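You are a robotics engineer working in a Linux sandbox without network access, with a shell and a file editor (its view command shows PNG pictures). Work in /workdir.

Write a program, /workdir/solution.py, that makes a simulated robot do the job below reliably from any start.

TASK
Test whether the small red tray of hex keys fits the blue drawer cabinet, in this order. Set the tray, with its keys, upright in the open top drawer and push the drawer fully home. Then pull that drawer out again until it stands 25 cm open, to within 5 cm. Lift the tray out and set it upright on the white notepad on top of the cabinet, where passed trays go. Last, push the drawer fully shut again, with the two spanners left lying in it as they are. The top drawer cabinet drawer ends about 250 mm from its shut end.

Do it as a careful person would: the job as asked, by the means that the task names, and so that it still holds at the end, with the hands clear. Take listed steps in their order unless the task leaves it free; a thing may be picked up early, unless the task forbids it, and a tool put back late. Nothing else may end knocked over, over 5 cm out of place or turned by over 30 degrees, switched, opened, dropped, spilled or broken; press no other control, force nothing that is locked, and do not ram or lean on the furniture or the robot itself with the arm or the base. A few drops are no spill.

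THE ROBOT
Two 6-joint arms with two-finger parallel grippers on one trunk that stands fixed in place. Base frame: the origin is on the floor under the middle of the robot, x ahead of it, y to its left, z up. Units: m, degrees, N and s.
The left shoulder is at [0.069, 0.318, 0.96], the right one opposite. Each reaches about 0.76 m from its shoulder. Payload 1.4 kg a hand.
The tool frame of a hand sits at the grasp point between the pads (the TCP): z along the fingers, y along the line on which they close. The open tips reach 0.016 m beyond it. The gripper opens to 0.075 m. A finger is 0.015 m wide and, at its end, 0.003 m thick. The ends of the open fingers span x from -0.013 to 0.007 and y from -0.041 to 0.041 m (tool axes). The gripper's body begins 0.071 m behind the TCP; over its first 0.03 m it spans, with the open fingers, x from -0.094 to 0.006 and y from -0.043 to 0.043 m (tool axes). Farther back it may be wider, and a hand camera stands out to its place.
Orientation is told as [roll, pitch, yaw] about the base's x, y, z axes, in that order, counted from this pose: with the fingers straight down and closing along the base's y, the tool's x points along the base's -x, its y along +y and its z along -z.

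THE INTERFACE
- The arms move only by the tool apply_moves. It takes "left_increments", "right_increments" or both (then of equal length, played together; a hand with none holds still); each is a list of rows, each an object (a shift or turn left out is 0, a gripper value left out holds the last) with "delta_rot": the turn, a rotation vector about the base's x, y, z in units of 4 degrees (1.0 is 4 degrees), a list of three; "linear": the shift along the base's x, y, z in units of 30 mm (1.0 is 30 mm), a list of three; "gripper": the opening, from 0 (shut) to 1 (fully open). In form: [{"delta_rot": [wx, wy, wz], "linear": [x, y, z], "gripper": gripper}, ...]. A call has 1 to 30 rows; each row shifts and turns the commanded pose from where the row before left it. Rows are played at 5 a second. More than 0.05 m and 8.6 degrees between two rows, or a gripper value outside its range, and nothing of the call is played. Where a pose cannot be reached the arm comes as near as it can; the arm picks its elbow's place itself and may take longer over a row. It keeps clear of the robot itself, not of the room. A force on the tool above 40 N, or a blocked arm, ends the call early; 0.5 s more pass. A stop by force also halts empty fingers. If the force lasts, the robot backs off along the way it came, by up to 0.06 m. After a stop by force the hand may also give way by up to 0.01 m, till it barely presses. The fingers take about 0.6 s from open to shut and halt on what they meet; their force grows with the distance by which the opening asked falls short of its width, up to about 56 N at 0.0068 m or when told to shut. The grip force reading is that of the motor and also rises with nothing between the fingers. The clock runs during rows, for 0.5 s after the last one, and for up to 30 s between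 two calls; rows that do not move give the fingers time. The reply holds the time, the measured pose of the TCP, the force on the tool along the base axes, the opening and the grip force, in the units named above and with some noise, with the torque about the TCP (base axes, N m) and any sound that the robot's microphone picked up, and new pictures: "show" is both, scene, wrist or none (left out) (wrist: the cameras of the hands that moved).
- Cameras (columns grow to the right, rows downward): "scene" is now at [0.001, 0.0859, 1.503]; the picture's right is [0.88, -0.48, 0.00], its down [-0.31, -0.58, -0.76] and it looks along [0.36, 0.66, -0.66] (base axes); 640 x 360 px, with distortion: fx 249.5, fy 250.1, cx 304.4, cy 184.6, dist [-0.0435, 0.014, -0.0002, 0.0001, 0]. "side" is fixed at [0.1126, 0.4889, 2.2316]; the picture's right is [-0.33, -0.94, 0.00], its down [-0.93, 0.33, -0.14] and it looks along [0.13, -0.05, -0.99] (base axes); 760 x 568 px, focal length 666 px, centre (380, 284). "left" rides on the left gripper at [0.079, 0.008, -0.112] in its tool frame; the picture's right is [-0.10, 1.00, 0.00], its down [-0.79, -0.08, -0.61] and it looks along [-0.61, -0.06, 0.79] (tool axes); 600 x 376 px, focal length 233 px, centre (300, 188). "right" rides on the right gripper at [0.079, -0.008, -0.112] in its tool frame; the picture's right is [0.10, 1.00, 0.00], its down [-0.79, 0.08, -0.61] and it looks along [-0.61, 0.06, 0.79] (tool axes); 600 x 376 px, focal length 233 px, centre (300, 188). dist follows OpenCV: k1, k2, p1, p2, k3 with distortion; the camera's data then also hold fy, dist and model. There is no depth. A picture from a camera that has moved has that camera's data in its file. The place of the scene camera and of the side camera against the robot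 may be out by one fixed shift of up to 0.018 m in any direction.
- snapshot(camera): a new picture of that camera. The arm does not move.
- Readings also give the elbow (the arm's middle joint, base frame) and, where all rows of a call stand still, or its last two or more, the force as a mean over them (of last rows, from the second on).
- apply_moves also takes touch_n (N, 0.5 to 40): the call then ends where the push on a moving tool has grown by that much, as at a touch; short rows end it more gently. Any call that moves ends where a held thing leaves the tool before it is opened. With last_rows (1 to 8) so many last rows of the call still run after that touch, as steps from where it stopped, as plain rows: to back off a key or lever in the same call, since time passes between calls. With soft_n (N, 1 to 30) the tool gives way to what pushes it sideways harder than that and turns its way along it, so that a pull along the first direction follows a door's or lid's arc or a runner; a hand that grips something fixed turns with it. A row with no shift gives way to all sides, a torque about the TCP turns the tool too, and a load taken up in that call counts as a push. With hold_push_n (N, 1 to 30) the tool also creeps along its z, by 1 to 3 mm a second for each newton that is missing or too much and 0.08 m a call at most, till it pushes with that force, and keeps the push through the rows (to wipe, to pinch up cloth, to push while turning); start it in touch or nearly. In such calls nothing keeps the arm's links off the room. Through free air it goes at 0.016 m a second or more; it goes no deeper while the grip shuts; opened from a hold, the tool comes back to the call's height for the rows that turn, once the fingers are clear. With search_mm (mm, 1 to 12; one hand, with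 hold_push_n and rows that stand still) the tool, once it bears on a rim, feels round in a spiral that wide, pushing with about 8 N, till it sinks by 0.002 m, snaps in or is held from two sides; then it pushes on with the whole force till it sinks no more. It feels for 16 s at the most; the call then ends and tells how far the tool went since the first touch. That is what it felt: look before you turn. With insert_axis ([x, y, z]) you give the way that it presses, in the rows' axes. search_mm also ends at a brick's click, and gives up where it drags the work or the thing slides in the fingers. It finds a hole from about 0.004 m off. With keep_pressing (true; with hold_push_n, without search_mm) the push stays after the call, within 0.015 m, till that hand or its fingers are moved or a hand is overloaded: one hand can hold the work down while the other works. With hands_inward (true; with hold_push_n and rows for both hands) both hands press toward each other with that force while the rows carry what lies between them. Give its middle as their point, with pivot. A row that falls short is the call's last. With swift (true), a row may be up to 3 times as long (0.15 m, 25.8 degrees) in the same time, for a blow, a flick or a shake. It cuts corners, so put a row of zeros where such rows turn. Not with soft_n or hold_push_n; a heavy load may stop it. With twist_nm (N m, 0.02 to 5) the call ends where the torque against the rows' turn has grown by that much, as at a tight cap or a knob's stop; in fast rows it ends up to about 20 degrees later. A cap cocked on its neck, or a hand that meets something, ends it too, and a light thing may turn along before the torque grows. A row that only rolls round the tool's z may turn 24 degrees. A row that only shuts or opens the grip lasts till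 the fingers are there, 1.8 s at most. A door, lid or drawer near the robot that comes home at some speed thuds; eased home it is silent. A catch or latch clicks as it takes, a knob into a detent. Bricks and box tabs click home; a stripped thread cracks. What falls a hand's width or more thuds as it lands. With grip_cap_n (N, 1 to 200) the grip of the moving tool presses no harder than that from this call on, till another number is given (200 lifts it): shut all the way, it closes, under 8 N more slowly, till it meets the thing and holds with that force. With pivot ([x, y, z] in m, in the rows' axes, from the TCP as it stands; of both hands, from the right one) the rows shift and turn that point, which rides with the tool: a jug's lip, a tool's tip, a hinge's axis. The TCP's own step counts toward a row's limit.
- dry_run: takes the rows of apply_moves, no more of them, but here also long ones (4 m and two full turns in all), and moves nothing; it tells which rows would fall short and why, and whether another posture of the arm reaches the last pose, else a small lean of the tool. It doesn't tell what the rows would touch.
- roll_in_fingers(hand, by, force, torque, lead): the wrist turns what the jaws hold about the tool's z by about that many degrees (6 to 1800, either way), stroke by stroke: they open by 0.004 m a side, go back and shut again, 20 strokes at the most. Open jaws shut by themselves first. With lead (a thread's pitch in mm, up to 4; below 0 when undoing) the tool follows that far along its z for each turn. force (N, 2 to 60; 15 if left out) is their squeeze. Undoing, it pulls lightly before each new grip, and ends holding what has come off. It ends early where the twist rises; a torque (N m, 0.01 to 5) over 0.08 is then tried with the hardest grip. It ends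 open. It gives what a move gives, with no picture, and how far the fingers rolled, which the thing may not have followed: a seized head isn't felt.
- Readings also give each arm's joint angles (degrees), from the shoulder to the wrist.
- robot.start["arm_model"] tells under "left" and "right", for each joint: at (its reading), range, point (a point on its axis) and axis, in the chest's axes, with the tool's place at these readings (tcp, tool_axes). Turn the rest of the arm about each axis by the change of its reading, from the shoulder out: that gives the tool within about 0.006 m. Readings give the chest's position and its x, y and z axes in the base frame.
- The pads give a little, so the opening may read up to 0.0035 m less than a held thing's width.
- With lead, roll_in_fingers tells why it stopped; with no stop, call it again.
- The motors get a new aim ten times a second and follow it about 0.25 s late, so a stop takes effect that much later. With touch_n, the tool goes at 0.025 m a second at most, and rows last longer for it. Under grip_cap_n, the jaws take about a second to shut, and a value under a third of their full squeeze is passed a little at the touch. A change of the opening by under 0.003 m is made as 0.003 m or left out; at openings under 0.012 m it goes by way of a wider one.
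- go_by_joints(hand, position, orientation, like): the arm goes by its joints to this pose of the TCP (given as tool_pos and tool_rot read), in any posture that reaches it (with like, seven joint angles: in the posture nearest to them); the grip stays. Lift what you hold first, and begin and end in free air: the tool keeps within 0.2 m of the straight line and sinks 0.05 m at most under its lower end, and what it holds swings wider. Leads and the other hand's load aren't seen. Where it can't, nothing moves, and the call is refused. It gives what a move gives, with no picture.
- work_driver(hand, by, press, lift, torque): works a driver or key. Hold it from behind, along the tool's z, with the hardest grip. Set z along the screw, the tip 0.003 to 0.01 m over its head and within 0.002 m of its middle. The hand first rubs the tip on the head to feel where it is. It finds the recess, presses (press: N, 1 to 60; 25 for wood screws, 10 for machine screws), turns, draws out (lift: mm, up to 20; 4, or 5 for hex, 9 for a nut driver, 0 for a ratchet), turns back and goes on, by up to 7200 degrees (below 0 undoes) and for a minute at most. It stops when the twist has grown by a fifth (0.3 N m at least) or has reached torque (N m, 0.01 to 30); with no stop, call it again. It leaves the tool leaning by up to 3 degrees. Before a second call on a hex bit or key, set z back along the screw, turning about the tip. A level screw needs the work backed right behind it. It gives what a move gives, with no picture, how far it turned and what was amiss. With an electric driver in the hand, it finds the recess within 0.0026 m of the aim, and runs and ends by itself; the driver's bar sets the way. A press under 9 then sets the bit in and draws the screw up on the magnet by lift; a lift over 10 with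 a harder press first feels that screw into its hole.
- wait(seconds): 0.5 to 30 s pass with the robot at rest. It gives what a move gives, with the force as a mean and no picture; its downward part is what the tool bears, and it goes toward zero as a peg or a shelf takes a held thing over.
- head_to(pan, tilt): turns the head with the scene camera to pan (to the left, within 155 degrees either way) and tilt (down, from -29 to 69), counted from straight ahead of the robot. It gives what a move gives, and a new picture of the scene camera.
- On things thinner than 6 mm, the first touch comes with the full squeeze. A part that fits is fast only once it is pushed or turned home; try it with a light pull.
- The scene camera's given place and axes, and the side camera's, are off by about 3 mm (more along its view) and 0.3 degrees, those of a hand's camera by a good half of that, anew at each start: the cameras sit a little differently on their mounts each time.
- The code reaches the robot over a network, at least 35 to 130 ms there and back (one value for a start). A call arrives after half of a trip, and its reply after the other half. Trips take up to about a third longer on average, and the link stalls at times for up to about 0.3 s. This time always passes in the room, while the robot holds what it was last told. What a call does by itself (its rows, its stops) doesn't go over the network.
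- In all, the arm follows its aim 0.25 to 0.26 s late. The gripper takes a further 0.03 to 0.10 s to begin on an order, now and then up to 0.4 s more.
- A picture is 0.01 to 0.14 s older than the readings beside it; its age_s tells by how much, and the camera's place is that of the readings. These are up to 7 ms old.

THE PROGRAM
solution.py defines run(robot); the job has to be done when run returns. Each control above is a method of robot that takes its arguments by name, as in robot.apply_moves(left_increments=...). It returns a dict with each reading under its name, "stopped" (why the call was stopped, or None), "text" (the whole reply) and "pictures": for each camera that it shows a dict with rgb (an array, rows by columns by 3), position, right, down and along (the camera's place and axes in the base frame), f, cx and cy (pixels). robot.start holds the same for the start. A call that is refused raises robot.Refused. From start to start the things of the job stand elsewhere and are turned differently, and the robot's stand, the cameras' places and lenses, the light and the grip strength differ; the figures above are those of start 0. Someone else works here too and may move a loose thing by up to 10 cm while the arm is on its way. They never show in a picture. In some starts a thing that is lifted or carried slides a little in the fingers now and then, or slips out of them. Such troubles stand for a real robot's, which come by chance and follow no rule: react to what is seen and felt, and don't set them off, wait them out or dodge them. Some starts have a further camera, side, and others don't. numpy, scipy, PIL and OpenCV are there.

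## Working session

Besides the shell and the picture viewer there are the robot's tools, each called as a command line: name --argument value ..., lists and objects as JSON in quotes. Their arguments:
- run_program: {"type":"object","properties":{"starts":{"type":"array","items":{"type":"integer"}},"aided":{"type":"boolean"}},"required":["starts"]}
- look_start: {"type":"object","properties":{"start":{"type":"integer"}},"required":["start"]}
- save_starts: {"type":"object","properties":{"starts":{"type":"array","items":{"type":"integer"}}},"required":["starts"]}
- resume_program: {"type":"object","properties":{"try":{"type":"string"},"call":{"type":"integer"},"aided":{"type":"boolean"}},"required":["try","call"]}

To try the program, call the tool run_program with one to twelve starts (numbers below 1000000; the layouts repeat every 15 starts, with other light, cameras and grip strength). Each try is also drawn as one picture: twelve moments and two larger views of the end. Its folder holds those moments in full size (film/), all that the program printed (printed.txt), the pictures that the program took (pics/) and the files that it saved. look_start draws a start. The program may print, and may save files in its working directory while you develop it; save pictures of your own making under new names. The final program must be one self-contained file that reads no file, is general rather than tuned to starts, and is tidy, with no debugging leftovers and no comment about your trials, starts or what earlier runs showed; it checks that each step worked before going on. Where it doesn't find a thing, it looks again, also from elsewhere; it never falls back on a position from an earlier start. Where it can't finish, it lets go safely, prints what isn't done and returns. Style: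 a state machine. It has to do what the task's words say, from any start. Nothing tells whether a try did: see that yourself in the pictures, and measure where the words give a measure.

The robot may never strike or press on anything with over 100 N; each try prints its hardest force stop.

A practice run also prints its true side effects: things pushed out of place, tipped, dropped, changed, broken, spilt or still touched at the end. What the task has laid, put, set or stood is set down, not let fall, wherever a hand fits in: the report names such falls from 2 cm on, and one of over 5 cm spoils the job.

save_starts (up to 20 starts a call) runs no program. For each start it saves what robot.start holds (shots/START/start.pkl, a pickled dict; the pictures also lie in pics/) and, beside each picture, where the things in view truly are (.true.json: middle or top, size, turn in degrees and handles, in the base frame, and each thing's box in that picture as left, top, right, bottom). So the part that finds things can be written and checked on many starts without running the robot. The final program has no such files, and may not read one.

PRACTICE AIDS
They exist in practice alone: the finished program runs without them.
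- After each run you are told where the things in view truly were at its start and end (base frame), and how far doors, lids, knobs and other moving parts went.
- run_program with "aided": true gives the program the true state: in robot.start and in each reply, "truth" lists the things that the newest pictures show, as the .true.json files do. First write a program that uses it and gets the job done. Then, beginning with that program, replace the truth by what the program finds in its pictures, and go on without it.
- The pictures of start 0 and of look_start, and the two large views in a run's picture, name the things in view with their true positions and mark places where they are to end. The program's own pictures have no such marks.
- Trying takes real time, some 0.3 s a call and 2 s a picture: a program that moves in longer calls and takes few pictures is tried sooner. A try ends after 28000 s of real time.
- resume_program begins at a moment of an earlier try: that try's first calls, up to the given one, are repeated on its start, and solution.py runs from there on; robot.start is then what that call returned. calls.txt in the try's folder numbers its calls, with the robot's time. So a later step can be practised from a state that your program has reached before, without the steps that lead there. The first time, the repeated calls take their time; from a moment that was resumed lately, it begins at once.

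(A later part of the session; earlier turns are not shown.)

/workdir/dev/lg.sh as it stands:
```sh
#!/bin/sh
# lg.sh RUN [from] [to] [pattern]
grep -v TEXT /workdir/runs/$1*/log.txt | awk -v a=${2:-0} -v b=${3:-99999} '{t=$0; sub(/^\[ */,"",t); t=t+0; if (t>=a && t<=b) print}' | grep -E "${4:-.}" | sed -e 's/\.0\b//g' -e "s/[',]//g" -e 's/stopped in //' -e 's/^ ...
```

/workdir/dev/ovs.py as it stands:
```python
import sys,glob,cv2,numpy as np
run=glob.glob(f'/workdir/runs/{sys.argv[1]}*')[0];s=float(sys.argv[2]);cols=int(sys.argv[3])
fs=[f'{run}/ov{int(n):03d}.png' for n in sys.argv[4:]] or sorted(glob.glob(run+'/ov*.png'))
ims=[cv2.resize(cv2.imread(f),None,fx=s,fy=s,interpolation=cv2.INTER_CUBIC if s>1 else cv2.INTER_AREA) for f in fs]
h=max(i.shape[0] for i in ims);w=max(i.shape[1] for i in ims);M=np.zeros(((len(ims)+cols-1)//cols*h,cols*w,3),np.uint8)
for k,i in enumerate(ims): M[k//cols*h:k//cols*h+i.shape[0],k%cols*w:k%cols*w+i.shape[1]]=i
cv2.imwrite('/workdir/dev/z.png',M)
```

View /workdir/runs/019_start10/film.png

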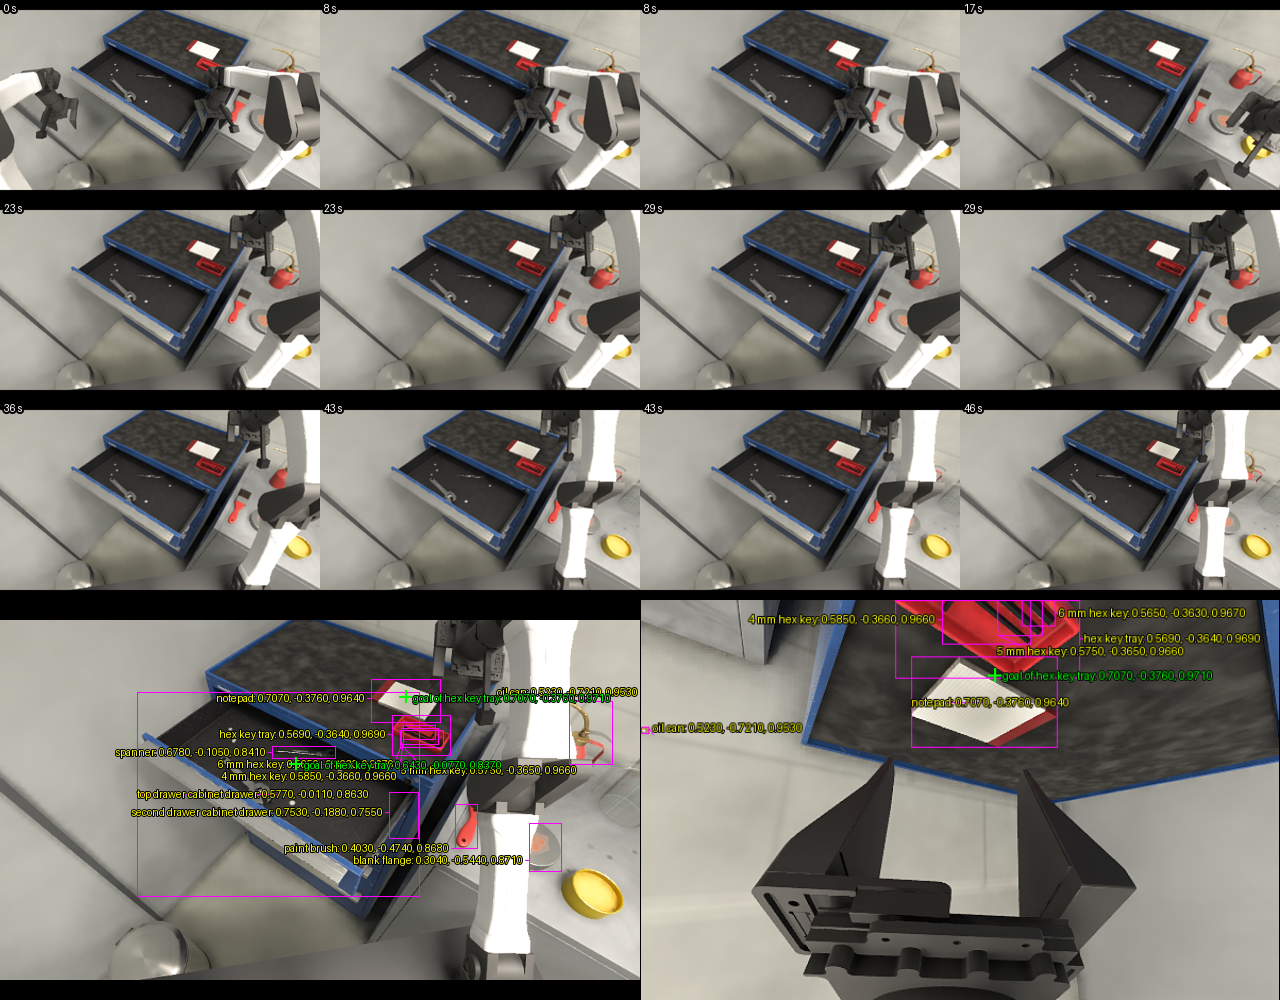

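```bash
cd /workdir && W=200 dev/lg.sh 014_start39 0 110 '#|>>|!!' | head -50; echo; W=200 dev/lg.sh 012_start14 0 400 '#|>>|!!' | grep -n -B8 -A5 '#63 '
```

```text
[0] >> fold 
[3] #1 l n12 tip [390.2 300.3 968.4] lag [0.6 0.1 0.4] F [-4.3 -1 -1.4] gap 0.075 q [-0 25 74 82 -0 0] 
[8.5] #2 l n24 tip [168.7 429.1 1058.1] lag [-0.3 -0.6 -0.2] F [2.4 -1.1 -0.3] gap 0.075 q [50 -45 115 70 0 -0] 
[11.7] #3 r n13 tip [381.8 -220.8 978.9] lag [0 0.4 -1.3] F [-4.4 -1.5 -2] gap 0.075 q [12 25 71 84 -0 12] 
[17.7] #4 r n27 tip [166.8 -430 1057.8] lag [0.1 -0.1 0.1] F [-0.8 0.3 -0.1] gap 0.075 q [-50 -46 115 70 0 -0] 
[17.7] >> look 
[26.7] #7 r n25 tip [541.5 246.5 1182.5] lag [1.9 2.9 1.6] F [-1.5 -4 -1.5] gap 0.075 q [-90 10 90 -9 -0 0] 
[27.8] >> stow tray [255.2 164.9 960] y0 t0 err[0 2 -0] 0 T0 | pad [-26.7 178 960] y-29 t0 err[-3 2 0] 0 T0 | open 249.3 (250)
[27.8] >> turn_tray 
[27.8] >> take 
[33.9] #9 r n4 tip [538.8 244.8 1184.4] lag [0.7 1.8 -0.2] F [-0.5 -2.4 -0.3] gap 0.0182 q [-90 10 90 -10 -0 0] 
[37.7] #10 r n16 tip [313.7 142.6 1019] lag [-1.7 -1 -3.7] F [0 1.9 3] gap 0.0182 q [-60 30 62 49 20 23] 
[40.6] #12 r n7 tip [313.6 155.7 991.9] lag [1.5 2.7 -4.2] F [0.2 -1.9 0.1] gap 0.0182 q [-61 33 63 45 19 22] 
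[42.7] #14 r n3 tip [313.6 157.6 994.2] lag [1.7 2 -4] F [3.2 -5.3 -2.8] gap 0.0182 q [-61 33 62 46 19 22] 
[45.3] #16 r n6 tip [313.7 167.1 972.2] lag [0.4 -0.6 -11] F [-1.7 -0.2 2.9] gap 0.0182 q [-61 35 65 41 19 22] 
[46.5] #17 r n3 tip [310 169.9 971.9] lag [0.2 -5.8 -14.9] F [-1.3 3 4] gap 0.0182 q [-61 34 66 39 19 21] 
[47.7] #18 r n3 tip [311.6 170.3 971.7] lag [5.9 -9.6 -18.4] F [0.2 -1.5 1.6] gap 0.0182 q [-61 34 66 39 19 22] 
[49.1] #19 r n4 tip [311.9 166.7 971.8] lag [4.1 -10.4 -18.9] F [1.3 -1.8 2] gap 0.0182 q [-61 34 65 40 19 22] 
[51.1] #21 r n3 tip [314.6 168 971.9] lag [3.6 -9.6 -22.6] F [2.7 -5.1 0.5] gap 0.0182 q [-61 35 65 40 19 21] 
[52.4] #22 r n3 tip [312 167 971.4] lag [0.4 -10.2 -26] F [2.3 -4.5 0.3] gap 0.0182 q [-61 35 64 42 19 21] 
[53.6] #23 r n3 tip [312.8 171.1 970.9] lag [2.9 -12.1 -31.4] F [-2.8 3.2 8.2] gap 0.0182 q [-62 35 65 40 18 21] 
[54.8] #24 r n3 tip [309.9 170.5 971] lag [3.3 -16.8 -34.4] F [-1.1 2.9 6.9] gap 0.0182 q [-61 35 65 40 19 21] 
[56.8] #26 r n3 tip [312.6 171.8 971.5] lag [3.4 -15.2 -34.9] F [3.4 -5.1 2.2] gap 0.0182 q [-61 36 63 41 19 21] 
[58.1] #27 r n3 tip [310.7 170.6 971.4] lag [0.3 -16.4 -38.2] F [3.9 -4.4 3.1] gap 0.0182 q [-61 36 63 41 19 21] 
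[60] #29 r n3 tip [310.7 174.1 971.6] lag [3.4 -17.8 -44.8] F [1.9 -3.7 6] gap 0.0182 q [-62 36 63 41 18 21] 
[61.2] #30 r n3 tip [309.2 173.3 971.4] lag [2.7 -22.7 -48.8] F [-0.3 0.3 7.8] gap 0.0182 q [-61 36 63 41 18 21] 
[62.4] #31 r n3 tip [310.3 174.2 971.2] lag [5.7 -23.4 -50.7] F [-0.8 2.7 8.2] gap 0.0182 q [-61 36 63 41 18 21] 
[63.6] #32 r n3 tip [309.2 173.5 970.7] lag [4.4 -27.2 -53.9] F [2.8 -5.1 5.2] gap 0.0182 q [-61 36 63 41 18 21] 
[66.1] #34 r n4 tip [308.4 173 971.8] lag [5.2 -26.7 -53.9] F [2.8 -2.6 5.7] gap 0.0028 q [-61 36 63 41 18 21] 
[71.7] #35 r n25 tip [296.5 129.4 971.6] lag [3.9 -24.5 -40.1] F [3.6 -1.3 4.6] gap 0.0028 q [-55 36 62 52 33 41] 
[71.7] >> set_down 
[73.5] #36 r n6 tip [295.5 129.1 971.3] lag [-0.2 -26.8 -46.5] F [-2.1 3.7 9.5] gap 0.0028 q [-55 35 63 50 32 41] 
[75.1] #37 r n4 tip [296.3 128 971.2] lag [-1 -25.7 -46.4] F [-1.4 3.6 9] gap 0.0176 q [-55 34 64 50 32 41] 
[78.6] #38 r n14 tip [290.9 104.4 1017.6] lag [-1 -1.4 10.3] F [1.2 0.6 -1.6] gap 0.0176 q [-52 33 54 62 33 43] 
[78.6] >> look 
[82.8] #39 r n18 tip [539.9 241.7 1182.6] lag [1.3 -3.4 6.5] F [-1 4.9 2.3] gap 0.0176 q [-90 10 90 -10 0 0] 
[83.9] >> stow tray [235.4 141.8 960] y164 t0 err[0 1 0] 1 T0 | pad [-26.6 178 960] y-29 t0 err[-3 2 0] 0 T0 | open 249.4 (250)
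[83.9] >> take 
[90.8] #41 r n4 tip [538.5 242.7 1183.4] lag [1.1 -2.9 5.7] F [-0.3 2.7 0.9] gap 0.0748 q [-90 10 90 -10 0 -0] 
[96.4] #42 r n25 tip [283.2 129.8 1014] lag [-3.1 -1.8 -5.8] F [1.7 -3.3 -1.1] gap 0.0748 q [-71 34 58 53 -38 -42] 
[97.7] #43 r n3 tip [282.7 126.2 1004.6] lag [-3.1 -1 -2.4] F [-0.3 2.7 1.9] gap 0.0748 q [-70 34 60 53 -39 -42] 
[98.9] #44 r n3 tip [283.1 129 1013] lag [-1.3 -0.3 4.2] F [0.9 -3.8 -2.5] gap 0.0748 q [-70 34 58 53 -39 -42] 
[102] #46 r n7 tip [265.2 131.3 988.9] lag [-1.8 1.1 -7.9] F [0.5 1.2 0.8] gap 0.0748 q [-69 35 62 47 -38 -40] 
[104.9] #48 r n6 tip [256.4 134.8 966.7] lag [-2 -0.3 -9.5] F [0.2 -0.6 1.2] gap 0.0748 q [-68 36 66 41 -37 -39] 
[107.4] #50 r n4 tip [256.3 134.4 966.6] lag [-1.8 -0.2 -9.3] F [2.9 -1.3 1.4] gap 0.063 q [-68 36 66 42 -37 -39] 
[107.4] >> hold_over 
[109] #51 r n5 tip [256.9 133.2 984.8] lag [-3.1 2 2.9] F [5 -12.6 -5.5] gap 0.0628 q [-68 37 59 48 -36 -39] 

72-[199.1] #53 r n3 tip [283.2 164.1 986.8] lag [-1.8 -3 5.1] F [-1.9 7.3 1.8] gap 0.075 q [-23 44 45 67 -46 -58] 
73-[201.7] #55 r n6 tip [276.2 164.7 967.2] lag [-3.3 -2.4 0.8] F [0.9 -0.2 -0.4] gap 0.075 q [-22 44 51 61 -45 -58] 
74-[202.9] #56 r n3 tip [274.4 163.9 960.5] lag [-2.8 -2.5 4.3] F [-1.9 8 3] gap 0.075 q [-22 44 53 59 -45 -57] 
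75-[204.1] #57 r n3 tip [276 164.1 962.2] lag [-2.7 -1.5 9.2] F [1.4 -7.6 -4.6] gap 0.075 q [-22 44 52 60 -45 -57] 
76-[206.3] #59 r n4 tip [275.8 159.9 963.4] lag [-2.9 0.3 8.2] F [-0.3 -2 0.2] gap 0.0636 q [-22 43 52 61 -45 -58] 
77-[206.3] >> hold_over 
78-[208.1] #60 r n6 tip [275 159.3 990.3] lag [-3.8 0.6 2] F [2.1 -7.1 -3.6] gap 0.0636 q [-22 45 43 68 -45 -58] 
79-[208.1] >> hold_over 
80:[212.2] #63 r n18 tip [205.5 83.8 998.3] lag [-36.3 -47.2 5.6] F [-0.3 -0.3 -0.7] gap 0 q [-9 27 73 42 -36 -38] 
81-[212.2] !! TROUBLE hold_over the right arm was stopped: row 11 (right hand): the held thing left the tool; the commanded pose is now the measured one
82-[212.2] !! TROUBLE stow the right arm was stopped: row 11 (right hand): the held thing left the tool; the commanded pose is now the measured one
83-[212.2] >> let_go tray [184.5 84.6 995.4] y-3 t1.4 err[-26 -21 35] 0 T0 | pad [143 320.5 960] y86 t0 err[-1 4 0] -1 T0 | open 249.6 (250)
84-[214.4] #64 r n8 tip [228 82.2 1013.3] lag [1.8 0 10.4] F [-1 -0.7 -2.2] gap 0 q [-11 25 72 47 -37 -40] 
85-[214.4] >> look 
```

```bash
cd /workdir && for f in $(grep -l turn_tray runs/01[2-7]*/log.txt); do echo $f; awk '/>> turn_tray/{p=1} p&&/#/{print} /set_down/{p=0}' $f | sed -e 's/\.0\b//g' -e "s/[',]//g" -e 's/   */ /g' | grep -B2 -A1 -m1 'gap 0.00' | cut -c1-130; done; python - <<'EOF'
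import sys,re,glob,ast,numpy as np
# lag sizes without grip
for f in sorted(glob.glob('runs/01[2-6]*/log.txt')):
    for l in open(f):
        m=re.search(r'#(\d+) (\w) n(\d+) tip (\[.*?\]) lag (\[.*?\]) F (\[.*?\]) gap (\S+) q (\[.*?\])',l)
        if m and np.linalg.norm(ast.literal_eval(m[5]))>21 and '014_start39' not in f: print(f[5:16],l.strip()[:150])
EOF
```

```text
runs/012_start12/log.txt
[ 37.6] #14 r n3 tip [314.2 125.5 990.9] lag [0.5 2.1 -1] F [3.2 -4.6 -2.7] gap 0.0179 q [-16 22 79 40 19 22] 
[ 40] #16 r n6 tip [312.8 135.3 969.1] lag [1.9 -0.3 -7.5] F [-1.6 1 2.4] gap 0.0179 q [-17 23 83 34 19 21] 
[ 42.1] #18 r n4 tip [313 135.1 969.4] lag [2 -0.6 -7.6] F [-0.8 2.1 2.2] gap 0.0027 q [-17 23 83 34 19 21] 
[ 44.7] #19 r n10 tip [311.2 109.6 970.6] lag [0.4 -3.7 2.4] F [-1.5 6 0.7] gap 0.0027 q [-15 19 88 34 20 23] 
runs/012_start15/log.txt
[ 52.5] #14 l n7 tip [164.8 47.6 993.1] lag [2.4 2.7 -2.4] F [-0 -4.7 -2.2] gap 0.0183 q [55 29 69 39 7 7] 
[ 55] #16 l n6 tip [164.8 54.6 968.2] lag [2.6 1.8 -6.7] F [-0.4 0.1 1.6] gap 0.0183 q [54 31 72 34 7 8] 
[ 57.2] #18 l n4 tip [165.8 54.7 967.5] lag [2.3 1.8 -6.6] F [0.6 -1 2.3] gap 0.0026 q [54 31 72 34 7 8] 
[ 62.3] #19 l n22 tip [169.6 50.3 967.7] lag [0.7 -2.1 5.5] F [-0.9 4.9 1.7] gap 0.0026 q [51 30 74 34 -5 -6] 
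runs/012_start4/log.txt
[ 41] #17 r n3 tip [314.1 222.5 969] lag [2.6 0.5 -9.6] F [-0.7 0.3 1.9] gap 0.0177 q [-14 43 52 46 20 23] 
[ 42.2] #18 r n3 tip [313.5 221.3 969.1] lag [0.6 -1.5 -8.2] F [0.8 0.1 0.7] gap 0.0177 q [-14 43 51 47 20 23] 
[ 44.2] #20 r n4 tip [314.1 220.8 968.6] lag [0.5 -1.3 -8.1] F [3.2 -5.5 -0.6] gap 0.0028 q [-14 44 50 47 20 23] 
[ 49.4] #21 r n23 tip [303.5 162 967.8] lag [0.1 -5.3 2.4] F [0.4 1.9 -0.2] gap 0.0028 q [-7 38 58 55 33 44] 
runs/012_start7/log.txt
[ 39.7] #16 r n3 tip [312.9 112 968.5] lag [-0.4 3.5 -4.7] F [1.7 -4.5 -1.5] gap 0.0177 q [-12 33 72 29 24 22] 
[ 41.3] #18 r n3 tip [315.2 113 968.1] lag [1.8 1.4 -5.3] F [1.1 -2.7 -0.3] gap 0.0177 q [-12 33 73 29 24 22] 
[ 43.4] #20 r n4 tip [314.9 113.2 968.3] lag [1.8 1.2 -5.4] F [1.3 -2.6 -0.2] gap 0.0028 q [-12 33 72 29 24 22] 
[ 48.8] #21 r n24 tip [299 79.9 968] lag [-1.3 0.5 -2.5] F [3.4 -4.3 -0.3] gap 0.0028 q [-6 37 63 46 38 42] 
runs/013_start19/log.txt
[ 46.3] #22 r n3 tip [311.7 220.3 970] lag [3.9 1 -8] F [-0.6 -0.8 1.3] gap 0.0182 q [-14 43 50 47 20 23] 
[ 47.4] #23 r n3 tip [314.2 221.6 970.1] lag [4.8 0.9 -9.6] F [-1.1 0 2.2] gap 0.0182 q [-14 43 50 47 20 23] 
[ 49.6] #25 r n4 tip [314 221.5 969.8] lag [4.6 0.5 -9.6] F [2 -5.1 0.4] gap 0.0028 q [-14 44 50 47 20 23] 
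[ 55] #26 r n24 tip [306.1 158.9 968.6] lag [1.8 -6.3 0.2] F [-3.2 4.7 2.5] gap 0.0028 q [-7 38 59 55 34 45] 
runs/013_start22/log.txt
[ 37.8] #14 r n3 tip [314 102.5 990.7] lag [1.6 0.3 -4.9] F [0.8 -1.8 0.4] gap 0.0185 q [-11 32 68 35 25 23] 
[ 40.4] #16 r n6 tip [315.1 111.4 969.6] lag [0.3 0.5 -8.5] F [-0.1 -0.1 2.4] gap 0.0185 q [-12 34 70 31 25 23] 
[ 42.8] #18 r n4 tip [315 112.5 967.8] lag [0.5 -0.5 -6.5] F [-2.5 1.5 2.5] gap 0.0027 q [-12 34 71 30 25 22] 
[ 48] #19 r n23 tip [297.7 79.7 967.2] lag [-0.8 -0.7 -0.9] F [0.5 -0.1 0] gap 0.0027 q [-6 38 62 45 38 41] 
runs/013_start4/log.txt
[ 40.5] #16 r n3 tip [311.7 222 968.4] lag [3.7 -0.2 -9.2] F [0.6 -2.3 2.3] gap 0.0177 q [-14 43 51 46 20 23] 
[ 41.7] #17 r n3 tip [313.5 220.8 968.7] lag [4.5 -0.6 -6.8] F [3.5 -6 -2.2] gap 0.0177 q [-14 44 50 47 20 23] 
[ 43.8] #19 r n4 tip [314.7 220.4 968.7] lag [3.3 -0.4 -6.9] F [3 -6 -1] gap 0.0028 q [-14 44 50 48 20 23] 
[ 49] #20 r n23 tip [302.6 162.8 967.7] lag [2.1 -6.5 3.3] F [-3 3.9 1.3] gap 0.0028 q [-7 39 57 55 33 44] 
runs/013_start7/log.txt
[ 37.9] #14 r n3 tip [313.3 101.9 991.3] lag [0.1 2.3 11.6] F [-0.2 2.1 -1.2] gap 0.0177 q [-11 31 70 34 25 23] 
[ 40.3] #16 r n6 tip [315 110 967.5] lag [0.3 1.5 -6.4] F [-0.6 -1.6 0.8] gap 0.0177 q [-12 33 73 30 24 23] 
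[ 42.7] #18 r n4 tip [314.3 110.4 968.3] lag [0.5 1 -6.5] F [0 0.4 1.8] gap 0.0028 q [-12 32 73 30 24 22] 
[ 48.3] #19 r n25 tip [298.7 79.4 968] lag [-0.5 0.8 0.2] F [5.1 -4.4 -3] gap 0.0028 q [-6 37 63 46 39 43] 
runs/014_start30/log.txt
[ 54] #16 l n3 tip [280.2 45.6 990.7] lag [-0.1 -1.5 5] F [0.3 0.8 -0.2] gap 0.0176 q [38 22 84 25 -5 -5] 
[ 56.8] #18 l n6 tip [280 55 968.3] lag [-0.8 0.4 -6.8] F [0.3 -0 1.1] gap 0.0176 q [39 24 86 20 -5 -4] 
[ 59.2] #20 l n4 tip [280.4 53.4 968.3] lag [-0.9 0.4 -6.4] F [-0.1 -2.3 0.3] gap 0.0026 q [39 24 86 20 -5 -4] 
[ 64.2] #21 l n22 tip [276.6 48.7 969.4] lag [-1.7 -0.7 5.9] F [0.1 -1.3 -3] gap 0.0026 q [43 23 87 20 10 8] 
runs/014_start34/log.txt
[ 53.4] #27 r n3 tip [316.2 220.6 970.6] lag [5.4 -13.3 -27] F [2.4 -4.4 2.6] gap 0.0182 q [-13 36 66 32 24 22] 
[ 55.4] #29 r n3 tip [314.6 221.5 970.8] lag [5.3 -14 -33] F [-0.3 0.3 4.7] gap 0.0182 q [-13 36 66 32 24 22] 
[ 57.7] #31 r n4 tip [315.1 220.6 969] lag [4.9 -13.1 -31.1] F [1.1 -1.8 4.7] gap 0.003 q [-13 36 66 32 24 22] 
[ 63.5] #32 r n26 tip [318 134.9 968.9] lag [5.9 -14.7 -19] F [-3.5 5.9 4.9] gap 0.003 q [-6 20 90 27 30 28] 
runs/014_start37/log.txt
[ 42] #16 r n6 tip [314.9 109.7 969.5] lag [2.3 2.3 -7.9] F [0.2 -1.2 0.9] gap 0.0183 q [-11 33 72 30 25 23] 
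[ 44.1] #18 r n3 tip [314.7 111.7 967.9] lag [-0.2 3.7 -3.9] F [3.5 -4.2 -0.6] gap 0.0183 q [-11 33 72 30 25 23] 
[ 46.5] #20 r n4 tip [315 111.9 967.5] lag [-0.1 3.5 -3.9] F [3.2 -5.2 0.2] gap 0.0028 q [-11 33 72 30 25 23] 
[ 52] #21 r n24 tip [290.1 84.7 967.8] lag [-0.8 0.9 -1.4] F [4.9 -4.5 -1.3] gap 0.0028 q [-4 41 57 49 39 43] 
runs/014_start39/log.txt
[ 62.4] #31 r n3 tip [310.3 174.2 971.2] lag [5.7 -23.4 -50.7] F [-0.8 2.7 8.2] gap 0.0182 q [-61 36 63 41 18 21] 
[ 63.6] #32 r n3 tip [309.2 173.5 970.7] lag [4.4 -27.2 -53.9] F [2.8 -5.1 5.2] gap 0.0182 q [-61 36 63 41 18 21] 
[ 66.1] #34 r n4 tip [308.4 173 971.8] lag [5.2 -26.7 -53.9] F [2.8 -2.6 5.7] gap 0.0028 q [-61 36 63 41 18 21] 
[ 71.7] #35 r n25 tip [296.5 129.4 971.6] lag [3.9 -24.5 -40.1] F [3.6 -1.3 4.6] gap 0.0028 q [-55 36 62 52 33 41] 
runs/014_start41/log.txt
[ 43.4] #18 r n3 tip [313.6 179.7 969.6] lag [5.8 0.4 -7.3] F [1.3 -4.5 -0.5] gap 0.0174 q [-12 33 68 41 22 25] 
[ 45.4] #20 r n3 tip [314.4 181.3 969.2] lag [4.4 0.4 -8.1] F [4 -6.9 -2.4] gap 0.0174 q [-12 33 68 41 21 24] 
[ 47.5] #22 r n4 tip [314.6 181.2 969.3] lag [4.2 0.3 -8] F [2 -4.8 -0.2] gap 0.0028 q [-12 33 68 41 21 24] 
[ 53.3] #23 r n26 tip [306.9 148.6 968.5] lag [-1.2 -1.5 -5.2] F [5 -4.2 -0.4] gap 0.0028 q [-7 35 62 54 34 46] 
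runs/015_start9/log.txt
[ 97.3] #29 r n6 tip [312.1 164.8 969.7] lag [1.7 -1 -8.6] F [-4.8 7 4.4] gap 0.0182 q [-61 35 65 41 20 22] 
[ 98.5] #30 r n3 tip [312.5 163.6 969.3] lag [2.6 -3.5 -9.3] F [1.3 -4 -0.8] gap 0.0182 q [-61 35 65 41 20 23] 
[ 100.8] #32 r n4 tip [312.3 163.2 970.2] lag [2.7 -3.3 -9.4] F [1 -2.9 -0.2] gap 0.0026 q [-61 35 65 41 20 22] 
[ 106.3] #33 r n25 tip [285.9 113.6 970.3] lag [-1 -1.6 -5] F [0.7 -1.7 -0.3] gap 0.0026 q [-52 36 61 55 33 45] 
runs/016_start9/log.txt
[ 100.4] #31 r n3 tip [313 155.9 991.1] lag [4 0.3 7.2] F [-3.9 5 1.9] gap 0.0182 q [-60 34 61 46 20 23] 
[ 102.7] #33 r n6 tip [313 163 969.4] lag [1.5 1.1 -8.2] F [-1.3 -1.9 0.6] gap 0.0182 q [-61 35 65 41 19 22] 
[ 104.9] #35 r n4 tip [312.4 164.6 970.1] lag [2.4 -0.5 -8] F [-1 1.3 2.5] gap 0.0026 q [-61 35 65 40 19 22] 
[ 110.1] #36 r n23 tip [286.5 116 969.9] lag [0 -1.6 -2.8] F [-0.6 2 2] gap 0.0026 q [-53 35 62 53 32 43] 
runs/017_start0/log.txt
[ 51.1] #14 l n6 tip [164.2 45.1 990.4] lag [-1.7 3 -0.5] F [0.8 -5.2 -0.9] gap 0.0183 q [53 23 83 25 7 6] 
[ 53.6] #16 l n6 tip [163.5 54.1 968.6] lag [-0.4 0 -7.1] F [0.6 0.2 2.3] gap 0.0183 q [54 26 84 21 7 6] 
[ 55.8] #18 l n4 tip [162.8 54.1 967.9] lag [-0.4 -0.1 -6.4] F [0.2 -1.2 1.3] gap 0.0027 q [54 26 84 21 7 6] 
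[ 60.8] #19 l n22 tip [169.7 48.6 968.2] lag [1.6 -0.6 6.1] F [-1 -1.6 -1.9] gap 0.0027 q [49 24 86 20 -7 -6] 
012_start10 [ 158.3]     #53 r n19 tip [-25.8, -267.3, 914.9] lag [8.4, -20.0, -4.7] F [0.9, 7.1, 2.0] gap 0.0239 q [63.0, 68.0, 71.0, -47.0, 73.0, -89.0]
012_start11 [ 201.3]     #72 r n19 tip [15.2, -267.4, 915.9] lag [-4.3, -21.4, -4.7] F [5.8, 5.9, 1.4] gap 0.0238 q [63.0, 68.0, 69.0, -45.0, 76.0, -88.0]
012_start11 [ 202.7]     #73 r n4 tip [15.1, -267.9, 916.4] lag [-11.4, -24.8, -5.3] F [4.6, 5.6, 2.8] gap 0.0238 q [63.0, 69.0, 68.0, -48.0, 76.0, -90.0]
012_start11 [ 204.1]     #74 r n4 tip [14.6, -268.1, 916.5] lag [-15.7, -27.4, -5.2] F [3.4, 4.9, 0.6] gap 0.0238 q [63.0, 69.0, 68.0, -48.0, 76.0, -90.0]
012_start11 [ 205.5]     #75 r n4 tip [14.3, -268.5, 916.7] lag [-19.8, -29.7, -3.9] F [0.9, 3.1, -0.1] gap 0.0238 q [63.0, 69.0, 68.0, -47.0, 76.0, -89.0]
012_start11 [ 206.8]     #76 r n4 tip [14.3, -268.6, 916.5] lag [-18.9, -29.4, -11.2] F [-1.5, 2.3, 1.4] gap 0.0238 q [63.0, 69.0, 68.0, -47.0, 76.0, -89.0]
012_start11 [ 376.4]     #139 r n19 tip [11.8, -173.8, 905.2] lag [-2.6, 17.6, 12.4] F [-3.1, -5.4, -3.5] gap 0.0 q [54.0, 63.0, 84.0, -55.0, 63.0, -90.0]
012_start14 [ 212.2]     #63 r n18 tip [205.5, 83.8, 998.3] lag [-36.3, -47.2, 5.6] F [-0.3, -0.3, -0.7] gap 0.0 q [-9.0, 27.0, 73.0, 42.0, -36.0, -38.0]
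012_start14 [ 306.1]     #95 r n18 tip [-23.8, -174.1, 906.7] lag [1.4, 19.7, 10.9] F [-4.3, -6.2, -3.1] gap 0.0 q [52.0, 68.0, 73.0, -50.0, 62.0, -91.0]
012_start14 [ 358.8]     #112 r n19 tip [-18.4, -268.0, 916.4] lag [-1.0, -21.8, -6.3] F [6.8, 7.0, 2.3] gap 0.024 q [62.0, 71.0, 63.0, -43.0, 74.0, -89.0]
012_start14 [ 360.0]     #113 r n3 tip [-18.8, -269.4, 916.4] lag [-5.0, -24.8, -9.0] F [4.3, 7.0, 2.4] gap 0.024 q [62.0, 71.0, 63.0, -43.0, 74.0, -89.0]
012_start14 [ 406.7]     #132 r n5 tip [100.4, -115.1, 994.6] lag [-7.5, 3.5, 20.0] F [0.4, 0.7, -3.0] gap 0.063 q [28.0, 16.0, 91.0, 24.0, 10.0, 8.0]
012_start14 [ 507.6]     #170 r n19 tip [-21.2, -179.2, 905.4] lag [-0.6, 21.4, 11.7] F [-2.2, -5.6, -2.8] gap 0.0 q [53.0, 67.0, 76.0, -52.0, 61.0, -91.0]
012_start16 [ 112.3]     #41 r n19 tip [-24.7, -176.2, 909.9] lag [1.1, 19.7, 7.5] F [-2.9, -6.1, -2.2] gap 0.0 q [53.0, 65.0, 79.0, -53.0, 62.0, -90.0]
012_start16 [ 302.6]     #111 r n19 tip [-28.1, -180.0, 913.4] lag [3.7, 21.8, 4.7] F [-3.3, -5.6, -1.6] gap 0.0 q [53.0, 65.0, 78.0, -54.0, 62.0, -91.0]
012_start2/ [ 161.0]     #56 r n19 tip [-50.9, -267.7, 918.0] lag [3.0, -20.7, -7.1] F [4.0, 7.3, 3.5] gap 0.0237 q [62.0, 68.0, 70.0, -49.0, 73.0, -91.0]
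012_start5/ [ 158.0]     #54 r n19 tip [-25.2, -269.6, 916.0] lag [9.0, -19.4, -5.2] F [2.2, 7.2, 2.2] gap 0.0238 q [62.0, 71.0, 65.0, -46.0, 72.0, -91.0]
012_start5/ [ 160.4]     #55 r n4 tip [-25.8, -267.2, 916.5] lag [9.6, -21.7, -5.7] F [4.5, 1.6, 0.1] gap 0.0749 q [61.0, 71.0, 65.0, -46.0, 71.0, -91.0]
012_start5/ [ 202.0]     #69 r n4 tip [82.5, -93.7, 992.4] lag [-5.5, 0.4, 21.2] F [0.3, 0.7, -2.6] gap 0.0633 q [20.0, 21.0, 84.0, 26.0, -11.0, -10.0]
012_start5/ [ 300.1]     #108 r n19 tip [-22.8, -178.3, 908.4] lag [0.2, 20.4, 8.7] F [-3.5, -5.1, -2.2] gap 0.0 q [52.0, 66.0, 76.0, -52.0, 62.0, -91.0]
013_start11 [ 113.0]     #47 r n19 tip [-22.4, -175.6, 909.7] lag [-0.1, 20.1, 7.9] F [-1.1, -5.4, -2.1] gap 0.0 q [52.0, 67.0, 75.0, -52.0, 61.0, -91.0]
013_start11 [ 163.4]     #62 r n19 tip [-20.1, -264.8, 916.9] lag [2.3, -23.2, -6.3] F [4.5, 7.2, 3.7] gap 0.0238 q [61.0, 70.0, 65.0, -44.0, 72.0, -89.0]
013_start11 [ 164.5]     #63 r n3 tip [-20.8, -273.3, 917.3] lag [0.0, -21.0, -7.7] F [2.5, 6.0, 3.4] gap 0.0238 q [62.0, 71.0, 63.0, -46.0, 73.0, -92.0]
013_start11 [ 209.6]     #80 r n4 tip [82.2, -105.7, 994.3] lag [-6.6, -0.6, 21.7] F [-0.9, 0.8, -2.1] gap 0.0632 q [22.0, 21.0, 85.0, 25.0, -10.0, -8.0]
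013_start14 [ 157.3]     #57 r n19 tip [-20.6, -267.6, 917.6] lag [2.1, -20.4, -7.4] F [7.2, 7.2, 3.6] gap 0.0237 q [61.0, 71.0, 63.0, -44.0, 72.0, -90.0]
013_start17 [ 154.4]     #53 r n19 tip [-80.7, -267.1, 917.5] lag [3.4, -21.2, -7.4] F [2.5, 7.6, 3.0] gap 0.0238 q [61.0, 73.0, 58.0, -40.0, 72.0, -89.0]
013_start17 [ 157.1]     #54 r n4 tip [-81.7, -265.1, 917.4] lag [4.5, -23.3, -7.3] F [1.8, 0.6, 0.9] gap 0.0745 q [61.0, 73.0, 58.0, -40.0, 72.0, -89.0]
013_start19 [ 150.2]     #63 r n19 tip [-24.6, -177.1, 907.1] lag [1.5, 20.5, 9.5] F [-3.0, -5.0, -1.9] gap 0.0 q [52.0, 68.0, 73.0, -50.0, 60.0, -91.0]
013_start19 [ 200.5]     #78 r n19 tip [-23.1, -268.7, 916.6] lag [5.1, -20.9, -7.1] F [3.8, 6.4, 1.5] gap 0.0237 q [61.0, 72.0, 62.0, -43.0, 72.0, -90.0]
013_start19 [ 246.6]     #96 r n4 tip [91.2, -95.8, 993.3] lag [-5.2, 0.7, 21.6] F [0.8, 0.7, -3.0] gap 0.063 q [20.0, 21.0, 85.0, 26.0, -11.0, -10.0]
013_start19 [ 339.9]     #130 r n19 tip [-26.5, -178.3, 907.6] lag [2.9, 20.2, 9.6] F [-3.5, -5.5, -2.3] gap 0.0 q [52.0, 68.0, 71.0, -49.0, 61.0, -91.0]
013_start20 [ 106.1]     #41 r n19 tip [-22.3, -175.9, 910.7] lag [-0.3, 20.0, 7.7] F [-4.0, -5.5, -2.9] gap 0.0 q [53.0, 66.0, 76.0, -52.0, 62.0, -91.0]
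013_start20 [ 156.5]     #56 r n19 tip [-22.3, -267.8, 916.7] lag [4.8, -21.9, -6.2] F [2.4, 6.4, 2.9] gap 0.0237 q [62.0, 70.0, 65.0, -44.0, 72.0, -89.0]
013_start20 [ 158.7]     #57 r n4 tip [-22.9, -265.8, 917.3] lag [5.3, -23.9, -6.8] F [-2.0, 0.3, -0.8] gap 0.0743 q [62.0, 70.0, 65.0, -44.0, 72.0, -90.0]
013_start20 [ 202.4]     #73 r n4 tip [82.7, -103.4, 993.9] lag [-7.0, -0.5, 21.0] F [0.1, 0.8, -2.8] gap 0.0631 q [22.0, 20.0, 86.0, 25.0, -10.0, -8.0]
013_start22 [ 239.2]     #89 r n4 tip [88.2, -94.3, 993.6] lag [-4.9, -1.3, 22.9] F [-0.2, 0.4, -4.2] gap 0.0629 q [9.0, 34.0, 65.0, 35.0, -20.0, -18.0]
013_start4/ [ 195.9]     #73 r n19 tip [-24.1, -267.2, 916.8] lag [5.9, -20.8, -7.9] F [4.9, 7.1, 3.1] gap 0.0237 q [61.0, 72.0, 61.0, -40.0, 72.0, -88.0]
013_start4/ [ 334.4]     #124 r n19 tip [-24.6, -176.4, 911.0] lag [1.4, 20.2, 7.4] F [-1.8, -5.9, -2.4] gap 0.0 q [52.0, 68.0, 72.0, -48.0, 62.0, -90.0]
013_start7/ [ 267.6]     #102 r n4 tip [86.0, -93.8, 990.4] lag [-3.8, 3.4, 23.4] F [-2.1, 0.8, -3.1] gap 0.0628 q [9.0, 33.0, 66.0, 34.0, -19.0, -17.0]
013_start8/ [  97.9]     #37 r n19 tip [-24.0, -177.4, 908.6] lag [0.9, 20.4, 9.0] F [-2.4, -5.8, -1.8] gap 0.0 q [52.0, 68.0, 73.0, -49.0, 60.0, -90.0]
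013_start8/ [ 148.6]     #53 r n19 tip [-19.2, -267.0, 917.4] lag [0.4, -20.4, -6.9] F [7.1, 7.0, 3.0] gap 0.0237 q [62.0, 71.0, 62.0, -42.0, 72.0, -89.0]
013_start8/ [ 149.7]     #54 r n3 tip [-19.9, -268.5, 917.9] lag [-2.8, -23.9, -7.8] F [6.0, 6.4, 2.3] gap 0.0237 q [62.0, 72.0, 62.0, -44.0, 73.0, -91.0]
014_start31 [ 186.9]     #69 r n19 tip [-23.6, -269.2, 917.6] lag [6.2, -19.1, -7.5] F [3.4, 6.9, 2.9] gap 0.0238 q [63.0, 70.0, 65.0, -44.0, 74.0, -90.0]
014_start31 [ 312.3]     #113 r n19 tip [-21.9, -176.8, 909.6] lag [-0.8, 19.7, 8.5] F [-4.1, -5.1, -3.6] gap 0.0 q [54.0, 65.0, 77.0, -51.0, 63.0, -90.0]
014_start32 [  98.0]     #34 r n19 tip [-84.0, -176.5, 909.9] lag [0.9, 19.9, 7.8] F [-3.2, -6.0, -3.6] gap 0.0 q [52.0, 70.0, 67.0, -47.0, 61.0, -91.0]
014_start32 [ 148.3]     #50 r n19 tip [-80.9, -267.9, 917.6] lag [3.2, -21.7, -7.6] F [5.6, 7.8, 1.9] gap 0.0237 q [61.0, 74.0, 55.0, -38.0, 72.0, -89.0]
014_start32 [ 150.9]     #51 r n4 tip [-81.3, -265.2, 918.0] lag [3.6, -24.4, -8.0] F [0.8, -0.6, 0.4] gap 0.075 q [61.0, 74.0, 55.0, -38.0, 72.0, -89.0]
014_start32 [ 241.9]     #82 r n19 tip [-84.1, -177.7, 906.4] lag [1.0, 20.0, 10.0] F [-2.9, -6.6, -3.8] gap 0.0 q [52.0, 71.0, 66.0, -47.0, 61.0, -91.0]
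014_start33 [ 301.1]     #108 r n19 tip [-82.0, -177.4, 908.6] lag [0.1, 19.8, 8.9] F [-1.8, -5.6, -2.2] gap 0.0 q [48.0, 70.0, 68.0, -48.0, 63.0, -91.0]
014_start34 [  48.0]     #22 r n3 tip [311.3, 223.1, 970.8] lag [4.6, -9.4, -20.6] F [-1.8, 2.5, 4.4] gap 0.0182 q [-13.0, 36.0, 66.0, 31.0, 24.0, 22.0]
014_start34 [  49.9]     #24 r n3 tip [316.4, 220.5, 971.3] lag [3.5, -7.9, -20.4] F [2.0, -3.2, 0.8] gap 0.0182 q [-13.0, 37.0, 65.0, 33.0, 24.0, 22.0]
014_start34 [  51.0]     #25 r n3 tip [313.0, 224.5, 970.9] lag [4.3, -11.8, -24.6] F [-1.8, 3.2, 4.6] gap 0.0182 q [-13.0, 37.0, 66.0, 31.0, 24.0, 22.0]
014_start34 [  52.2]     #26 r n3 tip [312.3, 224.4, 970.6] lag [7.4, -16.3, -28.3] F [-1.9, 3.9, 4.4] gap 0.0182 q [-13.0, 36.0, 67.0, 30.0, 24.0, 22.0]
014_start34 [  53.4]     #27 r n3 tip [316.2, 220.6, 970.6] lag [5.4, -13.3, -27.0] F [2.4, -4.4, 2.6] gap 0.0182 q [-13.0, 36.0, 66.0, 32.0, 24.0, 22.0]
014_start34 [  55.4]     #29 r n3 tip [314.6, 221.5, 970.8] lag [5.3, -14.0, -33.0] F [-0.3, 0.3, 4.7] gap 0.0182 q [-13.0, 36.0, 66.0, 32.0, 24.0, 22.0]
014_start34 [  57.7]     #31 r n4 tip [315.1, 220.6, 969.0] lag [4.9, -13.1, -31.1] F [1.1, -1.8, 4.7] gap 0.003 q [-13.0, 36.0, 66.0, 32.0, 24.0, 22.0]
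014_start34 [  63.5]     #32 r n26 tip [318.0, 134.9, 968.9] lag [5.9, -14.7, -19.0] F [-3.5, 5.9, 4.9] gap 0.003 q [-6.0, 20.0, 90.0, 27.0, 30.0, 28.0]
014_start34 [  65.1]     #33 r n5 tip [316.8, 134.2, 968.5] lag [4.5, -16.8, -24.7] F [-2.9, 3.5, 6.0] gap 0.003 q [-6.0, 19.0, 92.0, 25.0, 29.0, 27.0]
014_start34 [  66.7]     #34 r n4 tip [317.3, 130.9, 964.6] lag [4.0, -13.8, -21.0] F [-0.8, 2.3, 4.2] gap 0.0179 q [-6.0, 19.0, 92.0, 26.0, 29.0, 27.0]
014_start34 [ 210.2]     #84 r n19 tip [-20.0, -268.9, 917.5] lag [2.2, -21.5, -8.0] F [4.1, 7.3, 3.1] gap 0.0239 q [61.0, 71.0, 62.0, -42.0, 72.0, -89.0]
014_start34 [ 353.6]     #138 r n19 tip [-24.6, -179.4, 907.0] lag [1.9, 21.0, 10.1] F [-3.1, -5.0, -1.8] gap 0.0 q [52.0, 68.0, 72.0, -49.0, 61.0, -91.0]
014_start35 [ 156.6]     #55 r n19 tip [-25.2, -267.6, 918.1] lag [8.3, -19.2, -7.7] F [3.2, 7.4, 2.7] gap 0.0236 q [62.0, 70.0, 66.0, -44.0, 71.0, -89.0]
014_start35 [ 159.3]     #56 r n4 tip [-25.9, -265.4, 919.0] lag [9.1, -21.3, -8.5] F [3.8, 0.9, 1.0] gap 0.0749 q [61.0, 70.0, 66.0, -45.0, 71.0, -90.0]
014_start36 [ 189.0]     #68 r n4 tip [70.7, -82.1, 992.9] lag [-5.4, -0.3, 21.1] F [0.4, 0.8, -3.4] gap 0.063 q [12.0, 20.0, 86.0, 27.0, -17.0, -15.0]
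014_start38 [  99.2]     #35 r n19 tip [-25.0, -175.7, 909.2] lag [2.1, 19.6, 8.5] F [-4.5, -4.4, -3.4] gap 0.0 q [52.0, 68.0, 72.0, -50.0, 60.0, -91.0]
014_start38 [ 152.1]     #52 r n19 tip [-20.6, -267.5, 916.8] lag [2.4, -21.0, -6.6] F [4.7, 7.2, 2.2] gap 0.0237 q [61.0, 71.0, 62.0, -42.0, 72.0, -89.0]
014_start38 [ 154.7]     #53 r n4 tip [-21.3, -265.1, 917.2] lag [3.1, -23.4, -7.0] F [5.0, 1.4, 1.2] gap 0.075 q [61.0, 71.0, 62.0, -42.0, 71.0, -89.0]
014_start38 [ 251.7]     #86 r n19 tip [-22.8, -178.6, 910.4] lag [0.7, 20.5, 7.6] F [-2.8, -5.0, -2.3] gap 0.0 q [52.0, 67.0, 73.0, -50.0, 61.0, -91.0]
014_start40 [ 121.0]     #50 r n19 tip [-22.8, -177.6, 910.8] lag [0.5, 19.7, 7.4] F [-2.7, -7.1, -3.0] gap 0.0 q [54.0, 64.0, 79.0, -53.0, 63.0, -90.0]
014_start40 [ 173.1]     #66 r n19 tip [-23.2, -268.6, 916.0] lag [6.3, -19.3, -5.5] F [-0.1, 5.9, 2.5] gap 0.0238 q [64.0, 68.0, 68.0, -45.0, 73.0, -89.0]
014_start40 [ 219.8]     #83 r n4 tip [88.1, -99.0, 994.7] lag [-4.8, 2.2, 20.8] F [-0.1, -0.7, -3.1] gap 0.0633 q [28.0, 16.0, 91.0, 24.0, 9.0, 8.0]
014_start41 [ 203.4]     #75 r n4 tip [-23.7, -265.8, 915.2] lag [6.4, -21.3, -4.9] F [2.7, 1.4, -0.0] gap 0.075 q [61.0, 69.0, 66.0, -44.0, 71.0, -89.0]
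015_start14 [ 223.3]     #83 r n19 tip [-19.0, -267.7, 918.0] lag [0.8, -21.3, -8.2] F [5.9, 7.6, 2.7] gap 0.0237 q [61.0, 70.0, 65.0, -44.0, 72.0, -89.0]
015_start14 [ 378.1]     #141 r n19 tip [-24.7, -176.4, 908.9] lag [1.4, 19.8, 8.8] F [-3.8, -5.2, -3.5] gap 0.0 q [52.0, 67.0, 75.0, -51.0, 60.0, -91.0]
016_start3/ [ 166.7]     #67 r n19 tip [-84.5, -177.7, 910.6] lag [1.9, 20.7, 6.8] F [-2.4, -4.5, -1.8] gap 0.0 q [48.0, 70.0, 67.0, -48.0, 61.0, -91.0]
016_start3/ [ 218.6]     #84 r n19 tip [-80.0, -269.1, 917.8] lag [2.4, -19.9, -6.6] F [4.8, 6.2, 2.9] gap 0.0238 q [58.0, 73.0, 60.0, -43.0, 73.0, -91.0]
016_start3/ [ 367.0]     #142 r n19 tip [-83.9, -177.1, 908.5] lag [1.7, 19.7, 8.8] F [-2.2, -5.9, -1.6] gap 0.0 q [48.0, 70.0, 68.0, -47.0, 62.0, -91.0]
016_start5/ [ 173.6]     #70 r n19 tip [-22.3, -176.3, 910.9] lag [-0.5, 20.5, 7.4] F [-3.0, -5.5, -2.1] gap 0.0 q [52.0, 65.0, 77.0, -52.0, 61.0, -90.0]
016_start5/ [ 229.6]     #88 r n4 tip [-23.6, -267.2, 916.1] lag [6.2, -21.2, -5.3] F [1.9, 0.8, -0.1] gap 0.0749 q [61.0, 69.0, 67.0, -45.0, 71.0, -89.0]
016_start5/ [ 387.4]     #150 r n19 tip [-22.2, -178.9, 908.1] lag [-0.5, 21.3, 8.8] F [-2.9, -5.3, -2.8] gap 0.0 q [52.0, 66.0, 77.0, -53.0, 62.0, -91.0]
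016_start9/ [ 446.7]     #172 r n4 tip [62.9, 80.0, 993.4] lag [-2.6, 2.2, 23.3] F [1.1, -0.5, -3.6] gap 0.063 q [-40.0, 43.0, 55.0, 27.0, 6.0, 4.0]
```

```bash
cd /workdir && python dev/ovs.py 017_start10 0.8 2 12 19 21 27
```

```text
(no output)
```

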